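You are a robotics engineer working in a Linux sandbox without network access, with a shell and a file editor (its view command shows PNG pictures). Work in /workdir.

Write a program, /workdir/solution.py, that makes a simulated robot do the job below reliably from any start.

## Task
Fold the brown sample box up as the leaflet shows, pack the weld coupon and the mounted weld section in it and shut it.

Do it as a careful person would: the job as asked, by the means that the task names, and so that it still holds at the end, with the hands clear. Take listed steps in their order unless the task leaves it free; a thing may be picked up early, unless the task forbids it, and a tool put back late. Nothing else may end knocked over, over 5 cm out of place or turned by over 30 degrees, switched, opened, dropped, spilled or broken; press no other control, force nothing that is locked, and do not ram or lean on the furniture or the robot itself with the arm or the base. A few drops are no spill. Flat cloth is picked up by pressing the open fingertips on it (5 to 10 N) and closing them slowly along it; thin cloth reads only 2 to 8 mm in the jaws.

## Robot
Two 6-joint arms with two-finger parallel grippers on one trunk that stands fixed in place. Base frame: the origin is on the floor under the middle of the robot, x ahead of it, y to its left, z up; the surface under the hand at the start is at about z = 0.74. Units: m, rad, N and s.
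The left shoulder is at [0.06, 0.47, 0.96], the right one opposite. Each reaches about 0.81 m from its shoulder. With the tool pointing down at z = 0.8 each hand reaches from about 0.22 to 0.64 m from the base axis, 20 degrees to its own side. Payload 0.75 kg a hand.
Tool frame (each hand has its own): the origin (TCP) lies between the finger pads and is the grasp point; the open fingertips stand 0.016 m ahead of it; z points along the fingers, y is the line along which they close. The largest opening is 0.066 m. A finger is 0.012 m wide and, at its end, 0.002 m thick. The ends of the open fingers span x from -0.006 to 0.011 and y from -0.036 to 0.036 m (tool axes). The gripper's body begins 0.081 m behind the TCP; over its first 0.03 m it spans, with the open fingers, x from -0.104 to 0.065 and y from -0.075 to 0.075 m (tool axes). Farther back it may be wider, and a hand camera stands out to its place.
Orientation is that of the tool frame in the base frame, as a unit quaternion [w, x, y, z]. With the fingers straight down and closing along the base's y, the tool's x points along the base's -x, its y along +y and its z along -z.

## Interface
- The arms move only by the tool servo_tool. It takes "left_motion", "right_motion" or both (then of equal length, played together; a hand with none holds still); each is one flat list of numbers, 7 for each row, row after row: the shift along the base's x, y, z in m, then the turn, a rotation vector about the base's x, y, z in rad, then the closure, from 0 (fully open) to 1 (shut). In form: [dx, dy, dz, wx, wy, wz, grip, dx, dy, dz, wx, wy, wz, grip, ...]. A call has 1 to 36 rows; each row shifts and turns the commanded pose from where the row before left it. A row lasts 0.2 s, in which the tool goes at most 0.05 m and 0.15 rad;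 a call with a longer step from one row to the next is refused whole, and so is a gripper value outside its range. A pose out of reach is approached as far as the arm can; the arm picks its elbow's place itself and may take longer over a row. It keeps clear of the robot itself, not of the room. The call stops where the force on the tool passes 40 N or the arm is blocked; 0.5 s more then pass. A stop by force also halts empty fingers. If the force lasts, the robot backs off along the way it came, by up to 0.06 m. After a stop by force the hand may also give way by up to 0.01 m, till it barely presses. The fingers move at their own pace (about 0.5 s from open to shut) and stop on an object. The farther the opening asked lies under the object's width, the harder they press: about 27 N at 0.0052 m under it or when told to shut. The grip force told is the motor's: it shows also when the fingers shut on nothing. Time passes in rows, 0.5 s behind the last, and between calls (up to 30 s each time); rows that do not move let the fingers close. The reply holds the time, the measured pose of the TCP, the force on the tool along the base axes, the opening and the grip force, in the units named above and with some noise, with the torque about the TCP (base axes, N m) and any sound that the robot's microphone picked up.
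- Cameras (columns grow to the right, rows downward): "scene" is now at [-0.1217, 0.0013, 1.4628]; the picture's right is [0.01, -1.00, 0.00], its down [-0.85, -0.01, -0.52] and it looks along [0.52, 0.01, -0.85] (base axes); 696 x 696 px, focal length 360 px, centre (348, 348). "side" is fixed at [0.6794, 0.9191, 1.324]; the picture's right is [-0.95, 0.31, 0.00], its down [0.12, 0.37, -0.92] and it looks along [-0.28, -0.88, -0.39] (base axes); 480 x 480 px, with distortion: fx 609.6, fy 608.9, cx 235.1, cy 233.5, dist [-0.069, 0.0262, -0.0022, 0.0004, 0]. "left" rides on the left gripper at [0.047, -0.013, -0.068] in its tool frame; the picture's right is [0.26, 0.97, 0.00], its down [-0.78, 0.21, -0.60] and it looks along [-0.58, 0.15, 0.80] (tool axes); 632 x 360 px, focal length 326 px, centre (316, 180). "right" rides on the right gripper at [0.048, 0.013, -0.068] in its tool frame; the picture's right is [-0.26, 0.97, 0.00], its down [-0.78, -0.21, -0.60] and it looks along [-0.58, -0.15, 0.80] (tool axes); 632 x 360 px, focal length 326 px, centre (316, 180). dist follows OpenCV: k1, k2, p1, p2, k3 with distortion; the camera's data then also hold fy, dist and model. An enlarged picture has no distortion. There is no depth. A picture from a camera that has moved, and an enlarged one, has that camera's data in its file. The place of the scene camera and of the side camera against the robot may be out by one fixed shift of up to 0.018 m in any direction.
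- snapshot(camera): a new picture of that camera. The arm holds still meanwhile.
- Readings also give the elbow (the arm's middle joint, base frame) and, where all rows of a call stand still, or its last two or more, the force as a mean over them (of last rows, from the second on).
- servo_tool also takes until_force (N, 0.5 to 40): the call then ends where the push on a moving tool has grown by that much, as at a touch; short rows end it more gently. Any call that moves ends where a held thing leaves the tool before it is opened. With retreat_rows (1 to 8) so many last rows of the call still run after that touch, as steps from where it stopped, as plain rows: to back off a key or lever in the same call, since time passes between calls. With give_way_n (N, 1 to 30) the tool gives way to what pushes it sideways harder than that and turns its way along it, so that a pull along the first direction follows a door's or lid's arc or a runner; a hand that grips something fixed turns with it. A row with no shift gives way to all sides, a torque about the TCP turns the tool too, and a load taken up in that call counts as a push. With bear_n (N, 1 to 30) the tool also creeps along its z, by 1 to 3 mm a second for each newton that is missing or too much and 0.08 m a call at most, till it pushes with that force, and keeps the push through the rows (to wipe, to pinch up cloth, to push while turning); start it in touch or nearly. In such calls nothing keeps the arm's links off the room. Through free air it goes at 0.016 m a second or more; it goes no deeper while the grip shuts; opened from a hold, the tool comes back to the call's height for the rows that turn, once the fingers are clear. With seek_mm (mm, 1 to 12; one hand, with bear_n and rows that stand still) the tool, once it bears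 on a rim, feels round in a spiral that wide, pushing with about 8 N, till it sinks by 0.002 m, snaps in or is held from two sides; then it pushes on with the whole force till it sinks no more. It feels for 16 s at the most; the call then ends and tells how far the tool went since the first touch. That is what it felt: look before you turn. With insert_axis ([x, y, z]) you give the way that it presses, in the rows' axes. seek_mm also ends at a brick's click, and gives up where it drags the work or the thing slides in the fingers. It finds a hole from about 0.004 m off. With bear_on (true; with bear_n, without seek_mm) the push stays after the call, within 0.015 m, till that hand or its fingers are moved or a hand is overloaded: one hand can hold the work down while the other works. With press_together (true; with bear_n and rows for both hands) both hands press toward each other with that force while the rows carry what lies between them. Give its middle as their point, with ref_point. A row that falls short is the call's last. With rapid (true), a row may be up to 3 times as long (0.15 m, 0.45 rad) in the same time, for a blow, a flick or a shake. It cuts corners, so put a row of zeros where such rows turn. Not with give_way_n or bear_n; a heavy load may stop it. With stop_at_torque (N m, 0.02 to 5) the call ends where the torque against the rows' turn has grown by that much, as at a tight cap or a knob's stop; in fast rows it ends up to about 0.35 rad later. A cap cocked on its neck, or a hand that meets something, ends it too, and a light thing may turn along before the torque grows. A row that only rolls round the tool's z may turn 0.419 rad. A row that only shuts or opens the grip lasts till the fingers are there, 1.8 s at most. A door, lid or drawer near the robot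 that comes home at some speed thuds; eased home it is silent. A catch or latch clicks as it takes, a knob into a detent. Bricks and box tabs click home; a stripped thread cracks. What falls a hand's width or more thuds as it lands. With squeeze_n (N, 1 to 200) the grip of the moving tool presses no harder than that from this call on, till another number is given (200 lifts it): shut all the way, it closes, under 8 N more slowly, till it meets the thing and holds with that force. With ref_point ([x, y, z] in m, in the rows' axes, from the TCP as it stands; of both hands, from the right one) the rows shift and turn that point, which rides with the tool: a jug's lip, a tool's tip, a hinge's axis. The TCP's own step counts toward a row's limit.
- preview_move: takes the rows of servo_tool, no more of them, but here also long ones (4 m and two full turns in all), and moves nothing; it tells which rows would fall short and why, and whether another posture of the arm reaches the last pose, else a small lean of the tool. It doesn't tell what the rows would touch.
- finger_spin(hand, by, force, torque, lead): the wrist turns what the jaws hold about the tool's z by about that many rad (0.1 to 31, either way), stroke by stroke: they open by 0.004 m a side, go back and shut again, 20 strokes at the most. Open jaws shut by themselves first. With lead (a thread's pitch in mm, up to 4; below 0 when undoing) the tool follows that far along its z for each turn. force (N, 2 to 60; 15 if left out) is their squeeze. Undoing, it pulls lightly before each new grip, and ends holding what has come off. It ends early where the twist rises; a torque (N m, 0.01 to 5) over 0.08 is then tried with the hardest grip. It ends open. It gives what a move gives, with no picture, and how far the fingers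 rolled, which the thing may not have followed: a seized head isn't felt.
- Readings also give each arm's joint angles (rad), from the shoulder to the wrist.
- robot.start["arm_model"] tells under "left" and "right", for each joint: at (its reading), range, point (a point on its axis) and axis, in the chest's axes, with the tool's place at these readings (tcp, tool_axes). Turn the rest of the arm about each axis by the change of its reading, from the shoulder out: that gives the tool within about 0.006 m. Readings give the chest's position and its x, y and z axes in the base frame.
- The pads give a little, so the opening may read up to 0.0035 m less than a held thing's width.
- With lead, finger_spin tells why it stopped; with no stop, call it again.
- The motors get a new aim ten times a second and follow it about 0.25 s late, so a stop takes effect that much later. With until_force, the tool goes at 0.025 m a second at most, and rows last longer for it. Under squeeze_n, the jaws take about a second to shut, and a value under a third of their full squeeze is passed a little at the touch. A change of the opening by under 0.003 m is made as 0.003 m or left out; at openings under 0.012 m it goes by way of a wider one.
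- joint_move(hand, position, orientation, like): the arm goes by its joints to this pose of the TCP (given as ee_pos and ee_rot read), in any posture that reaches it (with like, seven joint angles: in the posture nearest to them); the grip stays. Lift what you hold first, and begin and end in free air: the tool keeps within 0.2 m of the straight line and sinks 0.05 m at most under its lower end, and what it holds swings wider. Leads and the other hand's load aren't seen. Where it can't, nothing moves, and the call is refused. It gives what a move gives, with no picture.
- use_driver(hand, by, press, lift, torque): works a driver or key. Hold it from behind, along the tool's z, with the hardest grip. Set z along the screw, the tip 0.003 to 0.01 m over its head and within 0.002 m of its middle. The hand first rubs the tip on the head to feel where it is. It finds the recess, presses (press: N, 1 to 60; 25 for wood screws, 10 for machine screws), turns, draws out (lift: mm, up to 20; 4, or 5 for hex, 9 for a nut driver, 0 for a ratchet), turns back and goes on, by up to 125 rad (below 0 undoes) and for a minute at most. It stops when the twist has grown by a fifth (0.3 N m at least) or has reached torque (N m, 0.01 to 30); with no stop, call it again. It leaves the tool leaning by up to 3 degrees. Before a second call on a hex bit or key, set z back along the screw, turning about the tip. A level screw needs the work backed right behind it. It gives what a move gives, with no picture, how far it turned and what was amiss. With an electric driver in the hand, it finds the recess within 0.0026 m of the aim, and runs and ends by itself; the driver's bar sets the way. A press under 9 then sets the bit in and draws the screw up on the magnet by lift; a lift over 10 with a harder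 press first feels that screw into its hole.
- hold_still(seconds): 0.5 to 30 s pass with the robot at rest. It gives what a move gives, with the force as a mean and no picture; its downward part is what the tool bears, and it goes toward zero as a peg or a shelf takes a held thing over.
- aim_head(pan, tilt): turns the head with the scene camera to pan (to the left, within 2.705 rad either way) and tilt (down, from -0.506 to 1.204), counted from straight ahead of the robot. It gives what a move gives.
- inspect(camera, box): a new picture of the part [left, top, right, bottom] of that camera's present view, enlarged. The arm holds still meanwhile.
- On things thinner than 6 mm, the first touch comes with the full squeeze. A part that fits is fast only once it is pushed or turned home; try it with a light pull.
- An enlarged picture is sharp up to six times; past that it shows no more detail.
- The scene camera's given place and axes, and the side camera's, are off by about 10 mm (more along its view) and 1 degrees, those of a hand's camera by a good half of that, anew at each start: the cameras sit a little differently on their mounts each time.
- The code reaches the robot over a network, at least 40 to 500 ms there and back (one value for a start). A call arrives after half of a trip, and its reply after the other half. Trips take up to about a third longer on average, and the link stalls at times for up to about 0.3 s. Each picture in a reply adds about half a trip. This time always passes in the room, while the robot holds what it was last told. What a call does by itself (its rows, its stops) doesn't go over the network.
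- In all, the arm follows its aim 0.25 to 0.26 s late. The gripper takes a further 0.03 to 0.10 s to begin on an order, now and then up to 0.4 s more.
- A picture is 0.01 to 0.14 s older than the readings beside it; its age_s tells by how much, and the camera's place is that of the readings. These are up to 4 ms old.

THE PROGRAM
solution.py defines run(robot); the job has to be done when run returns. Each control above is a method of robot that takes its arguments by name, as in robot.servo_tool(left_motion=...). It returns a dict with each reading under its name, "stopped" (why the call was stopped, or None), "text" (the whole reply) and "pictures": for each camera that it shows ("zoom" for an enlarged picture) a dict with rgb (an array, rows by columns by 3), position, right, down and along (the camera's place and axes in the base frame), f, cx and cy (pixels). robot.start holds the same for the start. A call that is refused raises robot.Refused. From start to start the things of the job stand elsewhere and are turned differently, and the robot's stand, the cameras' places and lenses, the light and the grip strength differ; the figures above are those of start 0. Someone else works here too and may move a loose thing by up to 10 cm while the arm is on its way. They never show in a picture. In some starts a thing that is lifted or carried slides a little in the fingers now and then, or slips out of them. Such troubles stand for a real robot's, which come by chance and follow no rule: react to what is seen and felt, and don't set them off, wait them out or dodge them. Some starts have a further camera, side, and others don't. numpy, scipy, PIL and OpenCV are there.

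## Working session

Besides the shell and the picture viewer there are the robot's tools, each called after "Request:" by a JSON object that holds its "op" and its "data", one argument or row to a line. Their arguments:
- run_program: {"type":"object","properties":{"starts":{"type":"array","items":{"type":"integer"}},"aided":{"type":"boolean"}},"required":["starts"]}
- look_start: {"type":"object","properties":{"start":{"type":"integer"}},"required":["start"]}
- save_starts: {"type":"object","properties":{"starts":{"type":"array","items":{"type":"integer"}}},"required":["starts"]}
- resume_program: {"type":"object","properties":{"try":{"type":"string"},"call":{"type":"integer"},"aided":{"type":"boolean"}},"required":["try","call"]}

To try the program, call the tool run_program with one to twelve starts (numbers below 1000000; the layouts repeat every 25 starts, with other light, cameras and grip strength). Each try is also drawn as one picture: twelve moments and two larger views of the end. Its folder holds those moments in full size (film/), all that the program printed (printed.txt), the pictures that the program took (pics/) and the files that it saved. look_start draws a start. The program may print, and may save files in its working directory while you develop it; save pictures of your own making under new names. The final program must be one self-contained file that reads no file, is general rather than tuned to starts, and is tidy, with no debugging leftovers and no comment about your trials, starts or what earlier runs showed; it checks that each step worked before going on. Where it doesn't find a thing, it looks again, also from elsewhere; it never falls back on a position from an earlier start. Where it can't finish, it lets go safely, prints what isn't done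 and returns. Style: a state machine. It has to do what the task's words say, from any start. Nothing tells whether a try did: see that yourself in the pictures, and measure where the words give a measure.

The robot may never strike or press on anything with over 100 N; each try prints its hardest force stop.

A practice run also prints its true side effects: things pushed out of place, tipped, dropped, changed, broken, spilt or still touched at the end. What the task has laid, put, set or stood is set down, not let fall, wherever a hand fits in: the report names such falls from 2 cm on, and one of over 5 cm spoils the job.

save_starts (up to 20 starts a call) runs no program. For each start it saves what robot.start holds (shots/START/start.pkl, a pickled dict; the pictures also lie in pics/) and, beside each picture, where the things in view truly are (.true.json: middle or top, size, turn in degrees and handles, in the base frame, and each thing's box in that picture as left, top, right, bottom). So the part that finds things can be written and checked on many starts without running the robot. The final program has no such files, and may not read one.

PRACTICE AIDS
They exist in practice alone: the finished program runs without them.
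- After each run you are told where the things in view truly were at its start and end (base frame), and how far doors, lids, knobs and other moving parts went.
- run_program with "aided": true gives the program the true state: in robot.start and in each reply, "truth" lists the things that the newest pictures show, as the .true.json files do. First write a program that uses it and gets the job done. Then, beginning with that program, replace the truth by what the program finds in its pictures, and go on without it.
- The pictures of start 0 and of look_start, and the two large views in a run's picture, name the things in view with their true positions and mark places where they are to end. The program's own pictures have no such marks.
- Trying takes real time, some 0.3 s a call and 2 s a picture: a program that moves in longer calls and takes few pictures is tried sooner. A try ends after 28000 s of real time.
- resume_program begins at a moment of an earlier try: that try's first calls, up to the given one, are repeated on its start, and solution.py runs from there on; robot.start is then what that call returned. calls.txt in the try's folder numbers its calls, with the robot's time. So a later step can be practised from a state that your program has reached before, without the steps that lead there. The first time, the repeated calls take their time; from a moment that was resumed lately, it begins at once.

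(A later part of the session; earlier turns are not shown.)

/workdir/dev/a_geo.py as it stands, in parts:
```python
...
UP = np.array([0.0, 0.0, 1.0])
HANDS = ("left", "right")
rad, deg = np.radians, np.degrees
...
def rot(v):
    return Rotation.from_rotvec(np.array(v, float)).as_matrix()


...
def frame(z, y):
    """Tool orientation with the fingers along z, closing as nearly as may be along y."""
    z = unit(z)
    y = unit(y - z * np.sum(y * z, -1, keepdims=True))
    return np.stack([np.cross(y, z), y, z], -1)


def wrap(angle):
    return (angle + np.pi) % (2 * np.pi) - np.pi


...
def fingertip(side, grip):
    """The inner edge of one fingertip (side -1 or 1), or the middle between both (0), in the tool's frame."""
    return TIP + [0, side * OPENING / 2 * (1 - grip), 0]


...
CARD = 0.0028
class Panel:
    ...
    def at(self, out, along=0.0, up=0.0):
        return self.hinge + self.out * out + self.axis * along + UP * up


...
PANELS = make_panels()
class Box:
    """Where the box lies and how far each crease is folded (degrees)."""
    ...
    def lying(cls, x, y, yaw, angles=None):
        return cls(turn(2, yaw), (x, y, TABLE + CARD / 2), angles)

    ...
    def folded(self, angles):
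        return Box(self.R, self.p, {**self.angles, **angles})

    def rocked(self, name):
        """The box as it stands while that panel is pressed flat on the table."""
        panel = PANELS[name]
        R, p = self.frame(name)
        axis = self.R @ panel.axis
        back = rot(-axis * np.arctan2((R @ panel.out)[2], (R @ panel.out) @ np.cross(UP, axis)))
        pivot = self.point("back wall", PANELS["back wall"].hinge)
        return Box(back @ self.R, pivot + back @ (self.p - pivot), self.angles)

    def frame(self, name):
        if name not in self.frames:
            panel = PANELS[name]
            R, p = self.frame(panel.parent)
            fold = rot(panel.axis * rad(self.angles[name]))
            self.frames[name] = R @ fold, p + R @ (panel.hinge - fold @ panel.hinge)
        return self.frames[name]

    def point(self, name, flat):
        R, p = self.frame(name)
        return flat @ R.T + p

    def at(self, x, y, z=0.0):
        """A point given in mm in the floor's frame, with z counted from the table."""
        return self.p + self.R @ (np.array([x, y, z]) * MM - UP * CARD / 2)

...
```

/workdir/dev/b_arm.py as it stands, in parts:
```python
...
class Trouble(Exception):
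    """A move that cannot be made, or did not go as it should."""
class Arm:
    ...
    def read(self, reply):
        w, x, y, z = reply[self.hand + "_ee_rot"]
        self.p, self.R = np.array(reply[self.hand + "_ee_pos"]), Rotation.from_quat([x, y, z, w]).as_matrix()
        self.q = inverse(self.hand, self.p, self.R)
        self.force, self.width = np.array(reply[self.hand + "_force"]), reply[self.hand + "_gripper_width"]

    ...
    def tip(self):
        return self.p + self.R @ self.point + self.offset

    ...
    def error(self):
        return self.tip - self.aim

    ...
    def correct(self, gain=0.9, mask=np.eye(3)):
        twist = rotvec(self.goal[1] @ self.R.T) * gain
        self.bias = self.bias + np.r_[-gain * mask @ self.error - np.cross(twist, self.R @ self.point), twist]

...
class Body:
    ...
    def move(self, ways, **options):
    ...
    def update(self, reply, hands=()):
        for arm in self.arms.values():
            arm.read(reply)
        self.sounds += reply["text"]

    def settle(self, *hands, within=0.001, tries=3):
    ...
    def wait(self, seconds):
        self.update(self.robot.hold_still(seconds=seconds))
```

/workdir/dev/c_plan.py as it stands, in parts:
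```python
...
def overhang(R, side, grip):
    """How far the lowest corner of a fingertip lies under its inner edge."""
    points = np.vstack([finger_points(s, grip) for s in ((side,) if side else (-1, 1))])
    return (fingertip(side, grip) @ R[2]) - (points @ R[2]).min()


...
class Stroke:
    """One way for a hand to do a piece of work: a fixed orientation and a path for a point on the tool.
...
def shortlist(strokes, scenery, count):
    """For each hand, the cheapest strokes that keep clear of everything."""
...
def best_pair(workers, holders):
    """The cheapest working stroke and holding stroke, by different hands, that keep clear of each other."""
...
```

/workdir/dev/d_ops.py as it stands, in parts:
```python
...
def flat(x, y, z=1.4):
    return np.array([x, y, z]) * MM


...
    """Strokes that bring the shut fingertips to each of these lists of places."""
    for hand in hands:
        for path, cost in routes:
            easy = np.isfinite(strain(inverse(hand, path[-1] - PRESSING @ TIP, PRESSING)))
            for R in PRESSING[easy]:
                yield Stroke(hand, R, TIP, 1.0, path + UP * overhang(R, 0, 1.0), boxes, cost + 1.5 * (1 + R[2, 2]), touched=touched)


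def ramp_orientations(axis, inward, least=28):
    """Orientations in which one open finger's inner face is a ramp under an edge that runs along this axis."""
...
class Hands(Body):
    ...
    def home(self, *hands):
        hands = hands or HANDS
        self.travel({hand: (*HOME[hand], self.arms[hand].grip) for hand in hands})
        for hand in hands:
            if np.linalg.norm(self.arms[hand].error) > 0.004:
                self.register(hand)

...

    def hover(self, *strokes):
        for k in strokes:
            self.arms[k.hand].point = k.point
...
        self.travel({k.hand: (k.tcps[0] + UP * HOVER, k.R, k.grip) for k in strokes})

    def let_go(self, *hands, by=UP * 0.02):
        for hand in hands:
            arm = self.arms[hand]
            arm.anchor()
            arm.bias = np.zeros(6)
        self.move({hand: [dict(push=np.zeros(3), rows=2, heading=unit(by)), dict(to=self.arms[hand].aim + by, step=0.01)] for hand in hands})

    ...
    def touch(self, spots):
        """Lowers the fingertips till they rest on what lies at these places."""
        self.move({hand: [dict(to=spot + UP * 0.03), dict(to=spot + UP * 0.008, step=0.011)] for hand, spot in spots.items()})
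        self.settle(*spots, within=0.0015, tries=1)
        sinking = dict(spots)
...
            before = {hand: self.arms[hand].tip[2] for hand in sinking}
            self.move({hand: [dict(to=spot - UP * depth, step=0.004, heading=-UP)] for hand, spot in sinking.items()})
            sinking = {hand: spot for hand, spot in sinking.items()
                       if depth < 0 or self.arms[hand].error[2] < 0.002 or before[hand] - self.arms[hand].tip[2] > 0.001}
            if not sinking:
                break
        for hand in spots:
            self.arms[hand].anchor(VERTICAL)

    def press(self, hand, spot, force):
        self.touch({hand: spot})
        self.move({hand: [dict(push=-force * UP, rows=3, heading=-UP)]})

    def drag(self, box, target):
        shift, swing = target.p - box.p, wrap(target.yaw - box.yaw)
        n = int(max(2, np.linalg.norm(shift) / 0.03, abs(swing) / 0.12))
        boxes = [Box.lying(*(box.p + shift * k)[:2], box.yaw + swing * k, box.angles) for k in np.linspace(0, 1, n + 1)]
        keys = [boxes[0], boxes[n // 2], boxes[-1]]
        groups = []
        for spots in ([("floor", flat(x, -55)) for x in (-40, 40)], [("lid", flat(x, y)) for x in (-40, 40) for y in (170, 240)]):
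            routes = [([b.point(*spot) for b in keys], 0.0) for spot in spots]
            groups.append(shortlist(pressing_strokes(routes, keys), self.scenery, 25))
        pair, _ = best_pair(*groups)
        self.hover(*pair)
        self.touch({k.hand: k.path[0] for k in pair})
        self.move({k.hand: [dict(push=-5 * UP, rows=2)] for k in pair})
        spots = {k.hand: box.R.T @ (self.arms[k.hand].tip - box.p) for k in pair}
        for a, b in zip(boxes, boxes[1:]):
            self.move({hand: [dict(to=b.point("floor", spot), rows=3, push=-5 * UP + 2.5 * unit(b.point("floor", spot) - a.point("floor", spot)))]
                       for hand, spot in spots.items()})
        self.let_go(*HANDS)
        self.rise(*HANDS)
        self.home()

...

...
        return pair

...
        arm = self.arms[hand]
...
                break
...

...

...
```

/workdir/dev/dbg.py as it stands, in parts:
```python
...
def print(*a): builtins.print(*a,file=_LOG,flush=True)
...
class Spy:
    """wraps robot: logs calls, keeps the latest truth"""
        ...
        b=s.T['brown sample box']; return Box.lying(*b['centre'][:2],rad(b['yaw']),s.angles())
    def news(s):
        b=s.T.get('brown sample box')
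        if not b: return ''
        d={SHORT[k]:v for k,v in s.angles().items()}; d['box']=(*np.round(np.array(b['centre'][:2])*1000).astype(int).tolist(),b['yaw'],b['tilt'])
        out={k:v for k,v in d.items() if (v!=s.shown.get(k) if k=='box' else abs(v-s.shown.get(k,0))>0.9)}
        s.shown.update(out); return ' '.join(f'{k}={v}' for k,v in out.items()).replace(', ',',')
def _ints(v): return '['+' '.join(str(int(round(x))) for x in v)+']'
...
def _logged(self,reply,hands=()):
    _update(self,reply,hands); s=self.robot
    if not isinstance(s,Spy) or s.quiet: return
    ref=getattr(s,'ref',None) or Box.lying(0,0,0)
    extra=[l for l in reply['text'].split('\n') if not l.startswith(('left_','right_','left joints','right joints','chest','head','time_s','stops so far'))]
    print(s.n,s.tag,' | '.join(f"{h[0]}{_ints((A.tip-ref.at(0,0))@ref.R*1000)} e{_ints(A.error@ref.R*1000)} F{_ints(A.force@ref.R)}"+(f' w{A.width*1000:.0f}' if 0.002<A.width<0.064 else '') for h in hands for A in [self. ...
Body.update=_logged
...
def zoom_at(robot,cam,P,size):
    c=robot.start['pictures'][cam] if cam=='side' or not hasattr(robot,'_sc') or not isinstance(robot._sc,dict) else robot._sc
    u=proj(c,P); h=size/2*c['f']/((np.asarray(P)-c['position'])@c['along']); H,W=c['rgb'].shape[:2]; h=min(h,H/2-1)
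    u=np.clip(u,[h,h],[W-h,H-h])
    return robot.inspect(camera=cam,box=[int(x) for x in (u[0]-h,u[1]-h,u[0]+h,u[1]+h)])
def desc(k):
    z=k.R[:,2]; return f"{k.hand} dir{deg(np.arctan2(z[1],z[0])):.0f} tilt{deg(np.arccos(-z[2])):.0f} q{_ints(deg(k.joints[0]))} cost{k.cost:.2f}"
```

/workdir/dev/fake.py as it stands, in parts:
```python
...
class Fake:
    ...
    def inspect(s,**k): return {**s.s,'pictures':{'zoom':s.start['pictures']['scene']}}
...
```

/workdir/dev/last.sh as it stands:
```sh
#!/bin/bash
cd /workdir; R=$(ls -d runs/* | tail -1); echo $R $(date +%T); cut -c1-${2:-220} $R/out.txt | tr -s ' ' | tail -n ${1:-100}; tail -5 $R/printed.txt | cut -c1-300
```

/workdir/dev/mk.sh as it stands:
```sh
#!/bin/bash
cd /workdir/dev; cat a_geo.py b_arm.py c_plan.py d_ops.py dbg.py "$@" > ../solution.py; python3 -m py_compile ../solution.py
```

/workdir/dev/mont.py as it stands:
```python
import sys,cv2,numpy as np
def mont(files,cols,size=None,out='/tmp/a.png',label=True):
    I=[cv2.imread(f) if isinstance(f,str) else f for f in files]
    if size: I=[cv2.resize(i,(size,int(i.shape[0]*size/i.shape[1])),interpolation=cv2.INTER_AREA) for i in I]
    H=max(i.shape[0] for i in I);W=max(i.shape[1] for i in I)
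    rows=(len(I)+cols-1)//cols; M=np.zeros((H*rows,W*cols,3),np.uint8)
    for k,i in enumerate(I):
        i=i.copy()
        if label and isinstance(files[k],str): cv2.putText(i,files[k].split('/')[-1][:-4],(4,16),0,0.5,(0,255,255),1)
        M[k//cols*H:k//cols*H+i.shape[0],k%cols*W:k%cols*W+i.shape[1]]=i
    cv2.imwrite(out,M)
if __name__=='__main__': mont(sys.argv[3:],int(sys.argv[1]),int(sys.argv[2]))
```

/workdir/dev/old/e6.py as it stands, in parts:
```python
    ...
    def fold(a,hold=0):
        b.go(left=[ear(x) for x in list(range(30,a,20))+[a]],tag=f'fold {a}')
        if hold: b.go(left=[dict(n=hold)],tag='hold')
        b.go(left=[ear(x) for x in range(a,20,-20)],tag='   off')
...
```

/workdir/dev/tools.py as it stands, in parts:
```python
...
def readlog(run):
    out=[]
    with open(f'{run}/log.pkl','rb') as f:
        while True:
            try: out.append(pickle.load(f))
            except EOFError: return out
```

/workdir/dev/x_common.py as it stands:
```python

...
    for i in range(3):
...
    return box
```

```bash
cd /workdir/dev
python3 - <<'E'
s=open('d_ops.py').read()
s=s.replace('''        for depth in np.arange(-0.003, 0.013, 0.0025):
            before = {hand: self.arms[hand].tip[2] for hand in sinking}
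''','''        for depth in np.arange(-0.002, 0.018, 0.003):
            before = {hand: self.arms[hand].tip[2] for hand in sinking}
''')
s=s.replace("self.arms[hand].error[2] < 0.0015 or before[hand] - self.arms[hand].tip[2] > 0.001","depth < 0 or self.arms[hand].error[2] < 0.002 or before[hand] - self.arms[hand].tip[2] > 0.001")
s=s.replace("push=-4 * UP + 1.5 * unit","push=-5 * UP + 2.5 * unit").replace("dict(push=-4 * UP, rows=2)","dict(push=-5 * UP, rows=2)")
s=s.replace('''    def hover(self, *strokes):
        for k in strokes:
            self.arms[k.hand].point = k.point
''','''    def hover(self, *strokes):
        for k in strokes:
            self.arms[k.hand].point = k.point
            print('  ',desc(k))
''').replace("        print('drag',desc(pair[0]),desc(pair[1]))\n","")
s+='''
    def leave(self, *hands):
        self.rise(*hands)
        self.home(*hands)

    def pair(self, workers, holders):
        pair, _ = best_pair(shortlist(workers, self.scenery, 30), shortlist(holders, self.scenery, 80))
        if pair is None:
            raise Trouble("no way for the hands")
        return pair

    def slide(self, hand, way, force):
        """Slides a fingertip lightly along the table till it stops at an edge."""
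        arm = self.arms[hand]
        start = arm.tip
        self.move({hand: [dict(push=-1.5 * UP, heading=UP, rows=2)]})
        for k in range(8):
            before = arm.tip
            gone = (before - start) @ way
            self.move({hand: [dict(to=start + way * (gone + 0.002), heading=way, rows=2,
                                   push=force * min(1, 0.35 + 0.25 * k) * way - 1.5 * UP)]})
            if k >= 3 and (arm.tip - before) @ way < 0.0007:
                return arm.tip
            if gone > 0.02:
                break
        raise Trouble("the fingertip found no edge")

    def scoop_lid(self, box, top=50):
        flap, lid = PANELS["flap"], PANELS["lid"]
        out, axis, radius = box.R @ flap.out, box.R @ flap.axis, flap.length + lid.length
        boxes = [box.folded({"lid": a}) for a in (0, top / 2, top)]
        edge = np.array([b.point("flap", flap.at(flap.length)) for b in boxes])
        workers = (Stroke(hand, R, fingertip(side, 0), 0.0, edge + UP * (overhang(R, side, 0) - CARD / 2), boxes, cost,
                          (side,), ("flap",)) for hand in HANDS for R, side, cost in ramp_orientations(axis, -out, 20))
        holders = pressing_strokes([([box.at(x, 103, 2.8)], abs(x) / 50) for x in (-40, 0, 40)], boxes[-1:], touched=("back wall", "floor"))
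        worker, holder = self.pair(workers, holders)
        hand, arm = worker.hand, self.arms[worker.hand]
        self.hover(worker, holder)
        self.press(holder.hand, holder.path[0], 14)
        self.touch({hand: worker.path[0] + out * 0.008})
        hinge = self.slide(hand, -out, 5) - out * radius

        def arc(angle, inward, lift):
            c, s = np.cos(rad(angle)), np.sin(rad(angle))
            along, across = out * c + UP * s, UP * c - out * s
            return dict(to=hinge + along * radius, push=across * lift - along * inward, step=0.01)

        self.move({hand: [arc(0, 5, 0), arc(0.7, 5, 0.5), arc(3, 5, 0.5)]})
        for angle in np.linspace(3, top, 6)[1:]:
            self.move({hand: [arc(angle - 5, 5, 1), arc(angle, 5, 1)]})
            radius = np.linalg.norm(arm.tip - hinge)
        self.move({hand: [arc(angle, 3, 0) for angle in np.arange(top, 20, -5)]})
        self.let_go(hand, by=out * 0.03)
        self.let_go(holder.hand)
        self.leave(*HANDS)

    def sweep(self, hand, place, angles, hold, back):
        """Carries a fingertip round a crease, holds it there so that the crease sets, and goes back."""
        arm = self.arms[hand]
        for a, b in zip(angles, angles[1:]):
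            self.move({hand: [dict(to=place(x), rows=2) for x in ((a + b) / 2, b)]})
            arm.correct(0.7)
        self.settle(hand)
        self.wait(hold)
        arm.bias = arm.bias * 0.5
        self.move({hand: [dict(to=place(x), rows=2) for x in np.linspace(angles[-1], back, 7)[1:]]})

    def fold_side(self, box, name, top=150):
        panel = PANELS[name]
        out, axis, radius = box.R @ panel.out, box.R @ panel.axis, panel.length - 0.010
        rocked = box.rocked("lid")
        angles = (45, 90, 120, top)
        boxes = [rocked, rocked] + [box.folded({name: a}) for a in angles]

        def place(angle, along):
            return box.folded({name: angle}).point(name, panel.at(radius, along, -0.0024))

        def path(along, lift):
            return ([box.point(name, panel.at(d, along, 0.003 + lift)) for d in (panel.length + 0.014, radius)]
                    + [place(a, along) for a in angles])

        ears = [n for n, p in PANELS.items() if p.parent == name]
        workers = (Stroke(hand, R, fingertip(side, 0), 0.0, path(along, overhang(R, side, 0)), boxes,
                          cost + (along / 0.06) ** 2, (side,), (name, *ears))
                   for along in (-0.035, 0, 0.035) for hand in HANDS for R, side, cost in ramp_orientations(axis, -out))
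        s = panel.out[0]
        holders = pressing_strokes([([rocked.point("lid", flat(0, 195)), box.at(s * x, y, 2.8)], ((x - 20) / 50) ** 2 + (y / 60) ** 2)
                                    for x in (20, -10, -40) for y in (-30, 0, 30)], [rocked, boxes[-1]])
        worker, holder = self.pair(workers, holders)
        along = (worker.path[0] - box.point(name, panel.hinge)) @ axis
        self.hover(holder)
        rise = box.point("lid", flat(0, 195)) - rocked.point("lid", flat(0, 195))
        self.move({holder.hand: [dict(to=holder.path[0] + rise + UP * 0.012), dict(to=holder.path[0] + UP * 0.002, step=0.008)]})
        look(self,box)
        self.hover(worker)
        self.move({worker.hand: [dict(to=worker.path[0] + UP * 0.02), dict(to=worker.path[0], step=0.01)]})
        self.settle(worker.hand, within=0.002, tries=1)
        self.move({worker.hand: [dict(to=worker.path[1], step=0.008)]})
        zoom_at(self.robot,'side',worker.path[1],0.35)
        self.move({holder.hand: [dict(to=holder.path[0] + rise, step=0.008), dict(to=holder.path[0] + rise + UP * 0.03), dict(to=holder.path[1] + UP * 0.06)]})
        self.press(holder.hand, holder.path[1], 20)
        look(self,box); zoom_at(self.robot,'side',worker.path[1],0.35); self.robot.quiet=False
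        self.sweep(worker.hand, lambda a: place(a, along), np.linspace(10, top, 7), 12, 60)
        self.robot.quiet=True
        self.let_go(worker.hand, by=out * 0.02)
        self.let_go(holder.hand)
        self.leave(*HANDS)
'''
s=s.replace('def pressing_strokes(routes, boxes, hands=HANDS):','def pressing_strokes(routes, boxes, hands=HANDS, touched=("floor", "lid", "back wall")):').replace('touched=("floor", "lid", "back wall"))\n\n\ndef ramp','touched=touched)\n\n\ndef ramp')
open('d_ops.py','w').write(s)
open('x_common.py','w').write('''
def look(b,ref=None):
    b.robot.snapshot(camera='scene'); print('  look',b.robot.n,b.robot.news()); b.robot.ref=ref or b.robot.box(); return b.robot.box()
def bring(b,box,x,y,yaw):
    for i in range(3):
        T=Box.lying(x,y,rad(yaw))
        if np.linalg.norm(T.p-box.p)<0.012 and abs(wrap(T.yaw-box.yaw))<0.06: break
        b.drag(box,T); box=look(b)
    return box
''')
E
cat > e10.py <<'E'
def run(robot):
    S=Spy(robot); S.quiet=True; b=Hands(S); b.home(); box=look(b)
    box=bring(b,box,0.455,0.02,150)
    b.scoop_lid(box); box=look(b)
    b.fold_side(box,'right side'); box=look(b)
    b.fold_side(box,'left side'); box=look(b)
E
./mk.sh x_common.py e10.py;  python3 fake.py 10 .456 .02 150 lid=20 2>&1 | tail -5 | cut -c1-200;  grep -v '^[0-9]' /tmp/fake/out.txt | cut -c1-200|grep -v look
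```

```text
    hinge = self.slide(hand, -out, 5) - out * radius
            ~~~~~~~~~~^^^^^^^^^^^^^^^
  File "/workdir/solution.py", line 623, in slide
    raise Trouble("the fingertip found no edge")
<run_path>.Trouble: the fingertip found no edge
   right dir90 tilt50 q[15 28 140 94 48 -53] cost0.12
   left dir-90 tilt30 q[-51 58 59 -28 42 -34] cost0.20
```

```bash
cd /workdir/dev && cat >> dbg.py <<'E'
import os
if os.environ.get('FAKE'): Hands.slide=lambda s,h,w,f: s.arms[h].tip
E
sed -i "s/^st=int/os.environ['FAKE']='1'\nst=int/" fake.py; ./mk.sh x_common.py e10.py;  python3 fake.py 10 .456 .02 150 lid=20 2>&1 | tail -5 | cut -c1-200;  grep -v '^[0-9]' /tmp/fake/out.txt | cut -c1-200|grep -v look
```

```text
    worker, holder = self.pair(workers, holders)
                     ~~~~~~~~~^^^^^^^^^^^^^^^^^^
  File "/workdir/solution.py", line 606, in pair
    raise Trouble("no way for the hands")
<run_path>.Trouble: no way for the hands
   right dir90 tilt50 q[15 28 140 94 48 -53] cost0.12
   left dir-90 tilt30 q[-51 58 59 -28 42 -34] cost0.20
```

```bash
cd /workdir/dev && python3 - <<'E'
s=open('a_geo.py').read()
a=s.index('    def rocked'); b=s.index('    def frame(self')
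s=s[:a]+'''    def rocked(self, angle):
        """The box tipped about the lid's crease, as when the raised lid is pressed down by this angle."""
        back = rot(-self.R[:, 0] * rad(angle))
        pivot = self.point("lid", PANELS["lid"].hinge)
        return Box(back @ self.R, pivot + back @ (self.p - pivot), self.angles)

'''+s[b:]
open('a_geo.py','w').write(s)
s=open('d_ops.py').read()
s=s.replace('rocked = box.rocked("lid")','rocked, pressed = box.rocked(9), box.rocked(min(13, box.angles["lid"]))')
s=s.replace('[rocked.point("lid", flat(0, 195)), box.at','[pressed.point("lid", flat(0, 195)), box.at').replace('[rocked, boxes[-1]])','[pressed, boxes[-1]])').replace('- rocked.point("lid", flat(0, 195))','- pressed.point("lid", flat(0, 195))')
s=s.replace("dict(to=holder.path[0] + UP * 0.002, step=0.008)]})","dict(to=holder.path[0], step=0.008)]})\n        self.settle(holder.hand, tries=1)")
open('d_ops.py','w').write(s)
E
./mk.sh x_common.py e10.py;  python3 fake.py 10 .456 .02 150 lid=20 2>&1 | tail -5 | cut -c1-200;  grep -v '^[0-9]' /tmp/fake/out.txt | cut -c1-200|grep -v look
```

```text
   right dir90 tilt50 q[15 28 140 94 48 -53] cost0.12
   left dir-90 tilt30 q[-51 58 59 -28 42 -34] cost0.20
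   right dir90 tilt30 q[35 30 117 60 28 42] cost0.45
   left dir-75 tilt50 q[-37 32 125 -123 34 32] cost0.64
   left dir-60 tilt30 q[-65 64 44 4 41 56] cost0.59
   right dir105 tilt50 q[24 68 43 54 70 136] cost0.83
```

Request:
{"op": "run_program", "data": {
  "starts": [10],
  "aided": true
}}

```text
start 10: the program ran to its end; ended at 255 s after 133 calls; force stops 0; side effects: none; picture: runs/019_start10/film.png
truly, at the start (base frame, m): brown sample box middle [0.433, -0.084, 0.741], turned 180.0 degrees; weld coupon middle [0.434, 0.28, 0.749], turned 43.0 degrees; brown sample box inside top [0.433, -0.085, 0.743], turned 180.0 degrees; mounted weld section middle [0.581, 0.296, 0.749], turned -99.0 degrees; brown sample box right side middle [0.317, -0.084, 0.741], turned to 0.0 degrees (shut 90.0, open 0.0); brown sample box right back ear middle [0.318, -0.189, 0.741], turned to 0.0 degrees (shut 90.0, open 0.0); brown sample box right front ear middle [0.318, 0.024, 0.741], turned to -0.0 degrees (shut 90.0, open 0.0); brown sample box back wall middle [0.433, -0.19, 0.741], turned to -0.0 degrees (shut 90.0, open 0.0); brown sample box front wall middle [0.433, 0.022, 0.741], turned to -0.0 degrees (shut 90.0, open 0.0); brown sample box wall top middle [0.433, 0.049, 0.741], turned to -0.0 degrees (shut 90.0, open 0.0); brown sample box inner wall middle [0.433, 0.076, 0.741], turned to 0.0 degrees (shut 90.0, open 0.0); brown sample box right lid wing middle [0.328, -0.293, 0.741], turned to 0.0 degrees (shut 90.0, open 0.0); brown sample box left side middle [0.549, -0.084, 0.741], turned to 0.0 degrees (shut 90.0, open 0.0); brown sample box lid middle [0.433, -0.29, 0.741], turned to 0.0 degrees (shut 90.0, open 0.0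); brown sample box left back ear middle [0.549, -0.189, 0.741], turned to 0.0 degrees (shut 90.0, open 0.0); brown sample box left front ear middle [0.549, 0.024, 0.741], turned to -0.0 degrees (shut 90.0, open 0.0)
truly, at the end (base frame, m): brown sample box middle [0.447, 0.033, 0.741], turned 151.0 degrees; weld coupon middle [0.434, 0.28, 0.749], turned 43.0 degrees; brown sample box inside top [0.446, 0.031, 0.743], turned 151.0 degrees; mounted weld section middle [0.581, 0.296, 0.749], turned -99.0 degrees; brown sample box lid flap middle [0.299, -0.231, 0.742], turned to 0.1 degrees (shut 90.0, open 0.0); brown sample box right front ear middle [0.399, 0.183, 0.742], turned to 0.1 degrees (shut 90.0, open 0.0); brown sample box left lid wing middle [0.437, -0.202, 0.742], turned to 0.1 degrees (shut 90.0, open 0.0); brown sample box lid middle [0.346, -0.147, 0.742], turned to -0.0 degrees (shut 90.0, open 0.0); brown sample box right lid wing middle [0.253, -0.098, 0.742], turned to 0.1 degrees (shut 90.0, open 0.0); brown sample box right side middle [0.346, 0.089, 0.742], turned to 0.1 degrees (shut 90.0, open 0.0)
truly, parts that move: brown sample box right side turns from 90 (shut) to 0 (open) degrees: 0 at the start, -0.1 to 0.1 on the way, 0.1 at the end; brown sample box right back ear turns from 90 (shut) to 0 (open) degrees: 0 at the start, 0 to 0.1 on the way, 0.1 at the end; brown sample box right front ear turns from 90 (shut) to 0 (open) degrees: -0 at the start, -0 to 0.1 on the way, 0.1 at the end; brown sample box back wall turns from 90 (shut) to 0 (open) degrees: -0 at the start, -0.1 to 0.1 on the way, 0 at the end; brown sample box front wall turns from 90 (shut) to 0 (open) degrees: -0 at the start, -0 to -0 on the way, 0 at the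 end; brown sample box wall top turns from 90 (shut) to 0 (open) degrees: -0 at the start, -0 to -0 on the way, -0 at the end; brown sample box inner wall turns from 90 (shut) to 0 (open) degrees: 0 at the start, 0 to 0 on the way, -0 at the end; brown sample box right lid wing turns from 90 (shut) to 0 (open) degrees: 0 at the start, 0 to 0.2 on the way, 0.1 at the end
```

```bash
/workdir/dev/last.sh 140 150 | grep -v '^ *[~^]'; cd /workdir; python3 dev/mont.py 4 400 $(ls -d runs/*|tail -1)/pics/*zoom.png
```

```text
runs/019_start10 23:46:12
 look 4 box=(433,-84,180.0,0)
 left dir-90 tilt15 q[-53 56 58 -11 54 -47] cost0.05
 right dir0 tilt0 q[19 36 98 0 46 19] cost0.00
 look 19 box=(456,6,157.0,0)
 left dir0 tilt0 q[-46 55 60 0 65 -46] cost0.00
 right dir0 tilt0 q[39 41 87 0 51 39] cost0.00
 look 32 box=(456,21,151.0,0)
 right dir75 tilt42 q[23 22 145 114 35 -62] cost0.06
 left dir-90 tilt30 q[-51 58 59 -28 42 -34] cost0.20
 look 65 box=(458,26,151.0,0)
 right dir90 tilt30 q[35 32 115 61 28 42] cost0.45
 look 69 box=(458,27,151.0,0)
 left dir-75 tilt50 q[-36 32 126 -122 35 31] cost0.66
 look 81 box=(463,26,151.0,0)
83 l[125 -36 21] e[0 -1 0] F[1 1 -3] 
84 l[115 -35 32] e[0 0 0] F[0 0 -4] box=(463,25,151.0,0) 
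85 l[101 -36 38] e[0 -1 0] F[5 -1 2] 
86 l[85 -35 38] e[0 0 -1] F[5 0 1] 
87 l[71 -34 34] e[0 1 1] F[5 0 1] 
88 l[59 -37 22] e[-1 -2 0] F[3 0 3] 
89 l[59 -37 22] e[-1 -2 -1] F[3 -1 1] 
90 l[59 -35 22] e[-1 0 0] F[5 -1 1] 
91 
92 l[113 -34 35] e[0 1 1] F[-5 0 -3] 
 look 97 box=(462,24,151.0,0)
 left dir-60 tilt30 q[-64 66 43 3 41 57] cost0.66
 look 101 
 right dir105 tilt50 q[24 72 36 53 72 138] cost1.36
 look 115 box=(449,32,150.0,0)
117 r[-124 35 22] e[1 0 2] F[-7 -9 -4] 
118 r[-114 37 32] e[0 2 0] F[-6 -10 -3] 
119 r[-101 35 38] e[0 0 0] F[-6 -9 -4] 
120 r[-84 35 40] e[1 0 0] F[-6 -9 -4] 
121 r[-72 35 34] e[-1 0 0] F[-5 -9 -3] 
122 r[-60 35 26] e[0 0 3] F[-1 -2 1] 
123 r[-59 35 24] e[0 0 1] F[-1 0 2] 
124 r[-58 36 19] e[1 1 -4] F[4 6 2] 
125 r[-58 36 20] e[1 1 -3] F[-1 -1 1] 
126 
127 r[-112 35 35] e[1 0 2] F[5 7 2] 
 look 133 box=(447,33,151.0,0)
```

View /tmp/a.png

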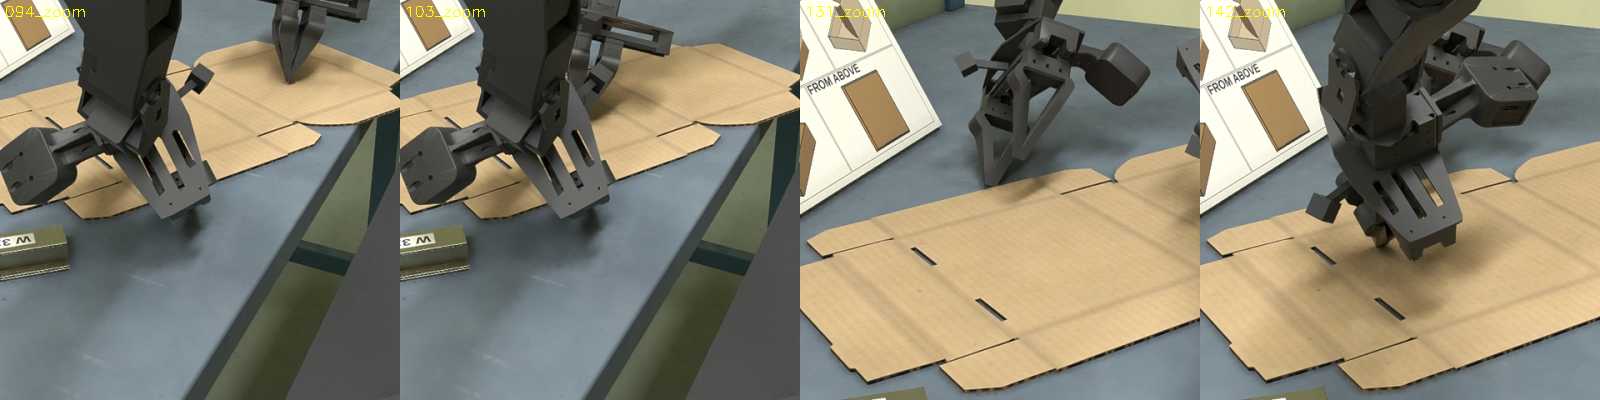

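```bash
cd /workdir/dev && python3 - <<'E'
s=open('dbg.py').read()
s=s.replace("if not isinstance(s,Spy) or s.quiet: return","if not isinstance(s,Spy): return")
s=s.replace("    print(s.n,s.tag,' | '","    import inspect\n    fr=[f.function for f in inspect.stack(0)[2:5] if f.function not in ('move','run','<module>')]\n    print(s.n,'/'.join(fr[:1]),' | '")
s=s.replace("{_ints((A.tip-ref.at(0,0))@ref.R*1000)} e","{_ints((A.tip-ref.at(0,0))@ref.R*1000)} e")
s=s.replace("s.news(),extra or '')","s.news('step'),' '.join(extra)[:160])")
s=s.replace("def news(s):","def news(s,key='look'):").replace("out={k:v for k,v in d.items() if (v!=s.shown.get(k) if k=='box' else abs(v-s.shown.get(k,0))>0.9)}","old=s.shown.setdefault(key,{}); out={k:v for k,v in d.items() if (v!=old.get(k) if k=='box' else abs(v-old.get(k,0))>0.9)}").replace("s.shown.update(out)","old.update(out)")
open('dbg.py','w').write(s)
E
cat > last.sh <<'E'
#!/bin/bash
# last.sh            -> notes only; last.sh A B [run] -> calls A..B
cd /workdir; R=${3:-$(ls -d runs/* | tail -1)}
if [ -z "$1" ]; then echo $R $(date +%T); grep -v '^[0-9]' $R/out.txt | cut -c1-200 | tr -s ' '; grep -v '^ *[~^]' $R/printed.txt | tail -4 | cut -c1-200
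else awk -v a=$1 -v b=$2 '/^[0-9]/{n=$1} n>=a&&n<=b' $R/out.txt | cut -c1-220 | tr -s ' '; fi
E
cat > /tmp/t.py <<'E'
exec(open('/workdir/dev/a_geo.py').read()); from tools import readlog
L=readlog('/workdir/runs/019_start10'); B=Box.lying(.456,.021,rad(151)); np.set_printoptions(precision=1,suppress=True)
for i in range(38,58):
    d=L[i]; w,x,y,z=d['right_ee_rot']; R=Rotation.from_quat([x,y,z,w]).as_matrix(); P=min((np.array(d['right_ee_pos'])+R@fingertip(s,0) for s in(-1,1)),key=lambda p:p[2])
    T={t['name']:t for t in d['truth']}
    print(i,(P-B.at(0,0))@B.R*1000,np.array(d['right_force'])@B.R,T.get('brown sample box lid',{}).get('now'),T.get('brown sample box',{}).get('centre'))
E
PYTHONPATH=. python3 /tmp/t.py
```

```text
Traceback (most recent call last):
  File "/tmp/t.py", line 1, in <module>
    exec(open('/workdir/dev/a_geo.py').read()); from tools import readlog
    ~~~~^^^^^^^^^^^^^^^^^^^^^^^^^^^^^^^^^^^^^^
  File "<string>", line 1, in <module>
ModuleNotFoundError: No module named 'cv2'
```

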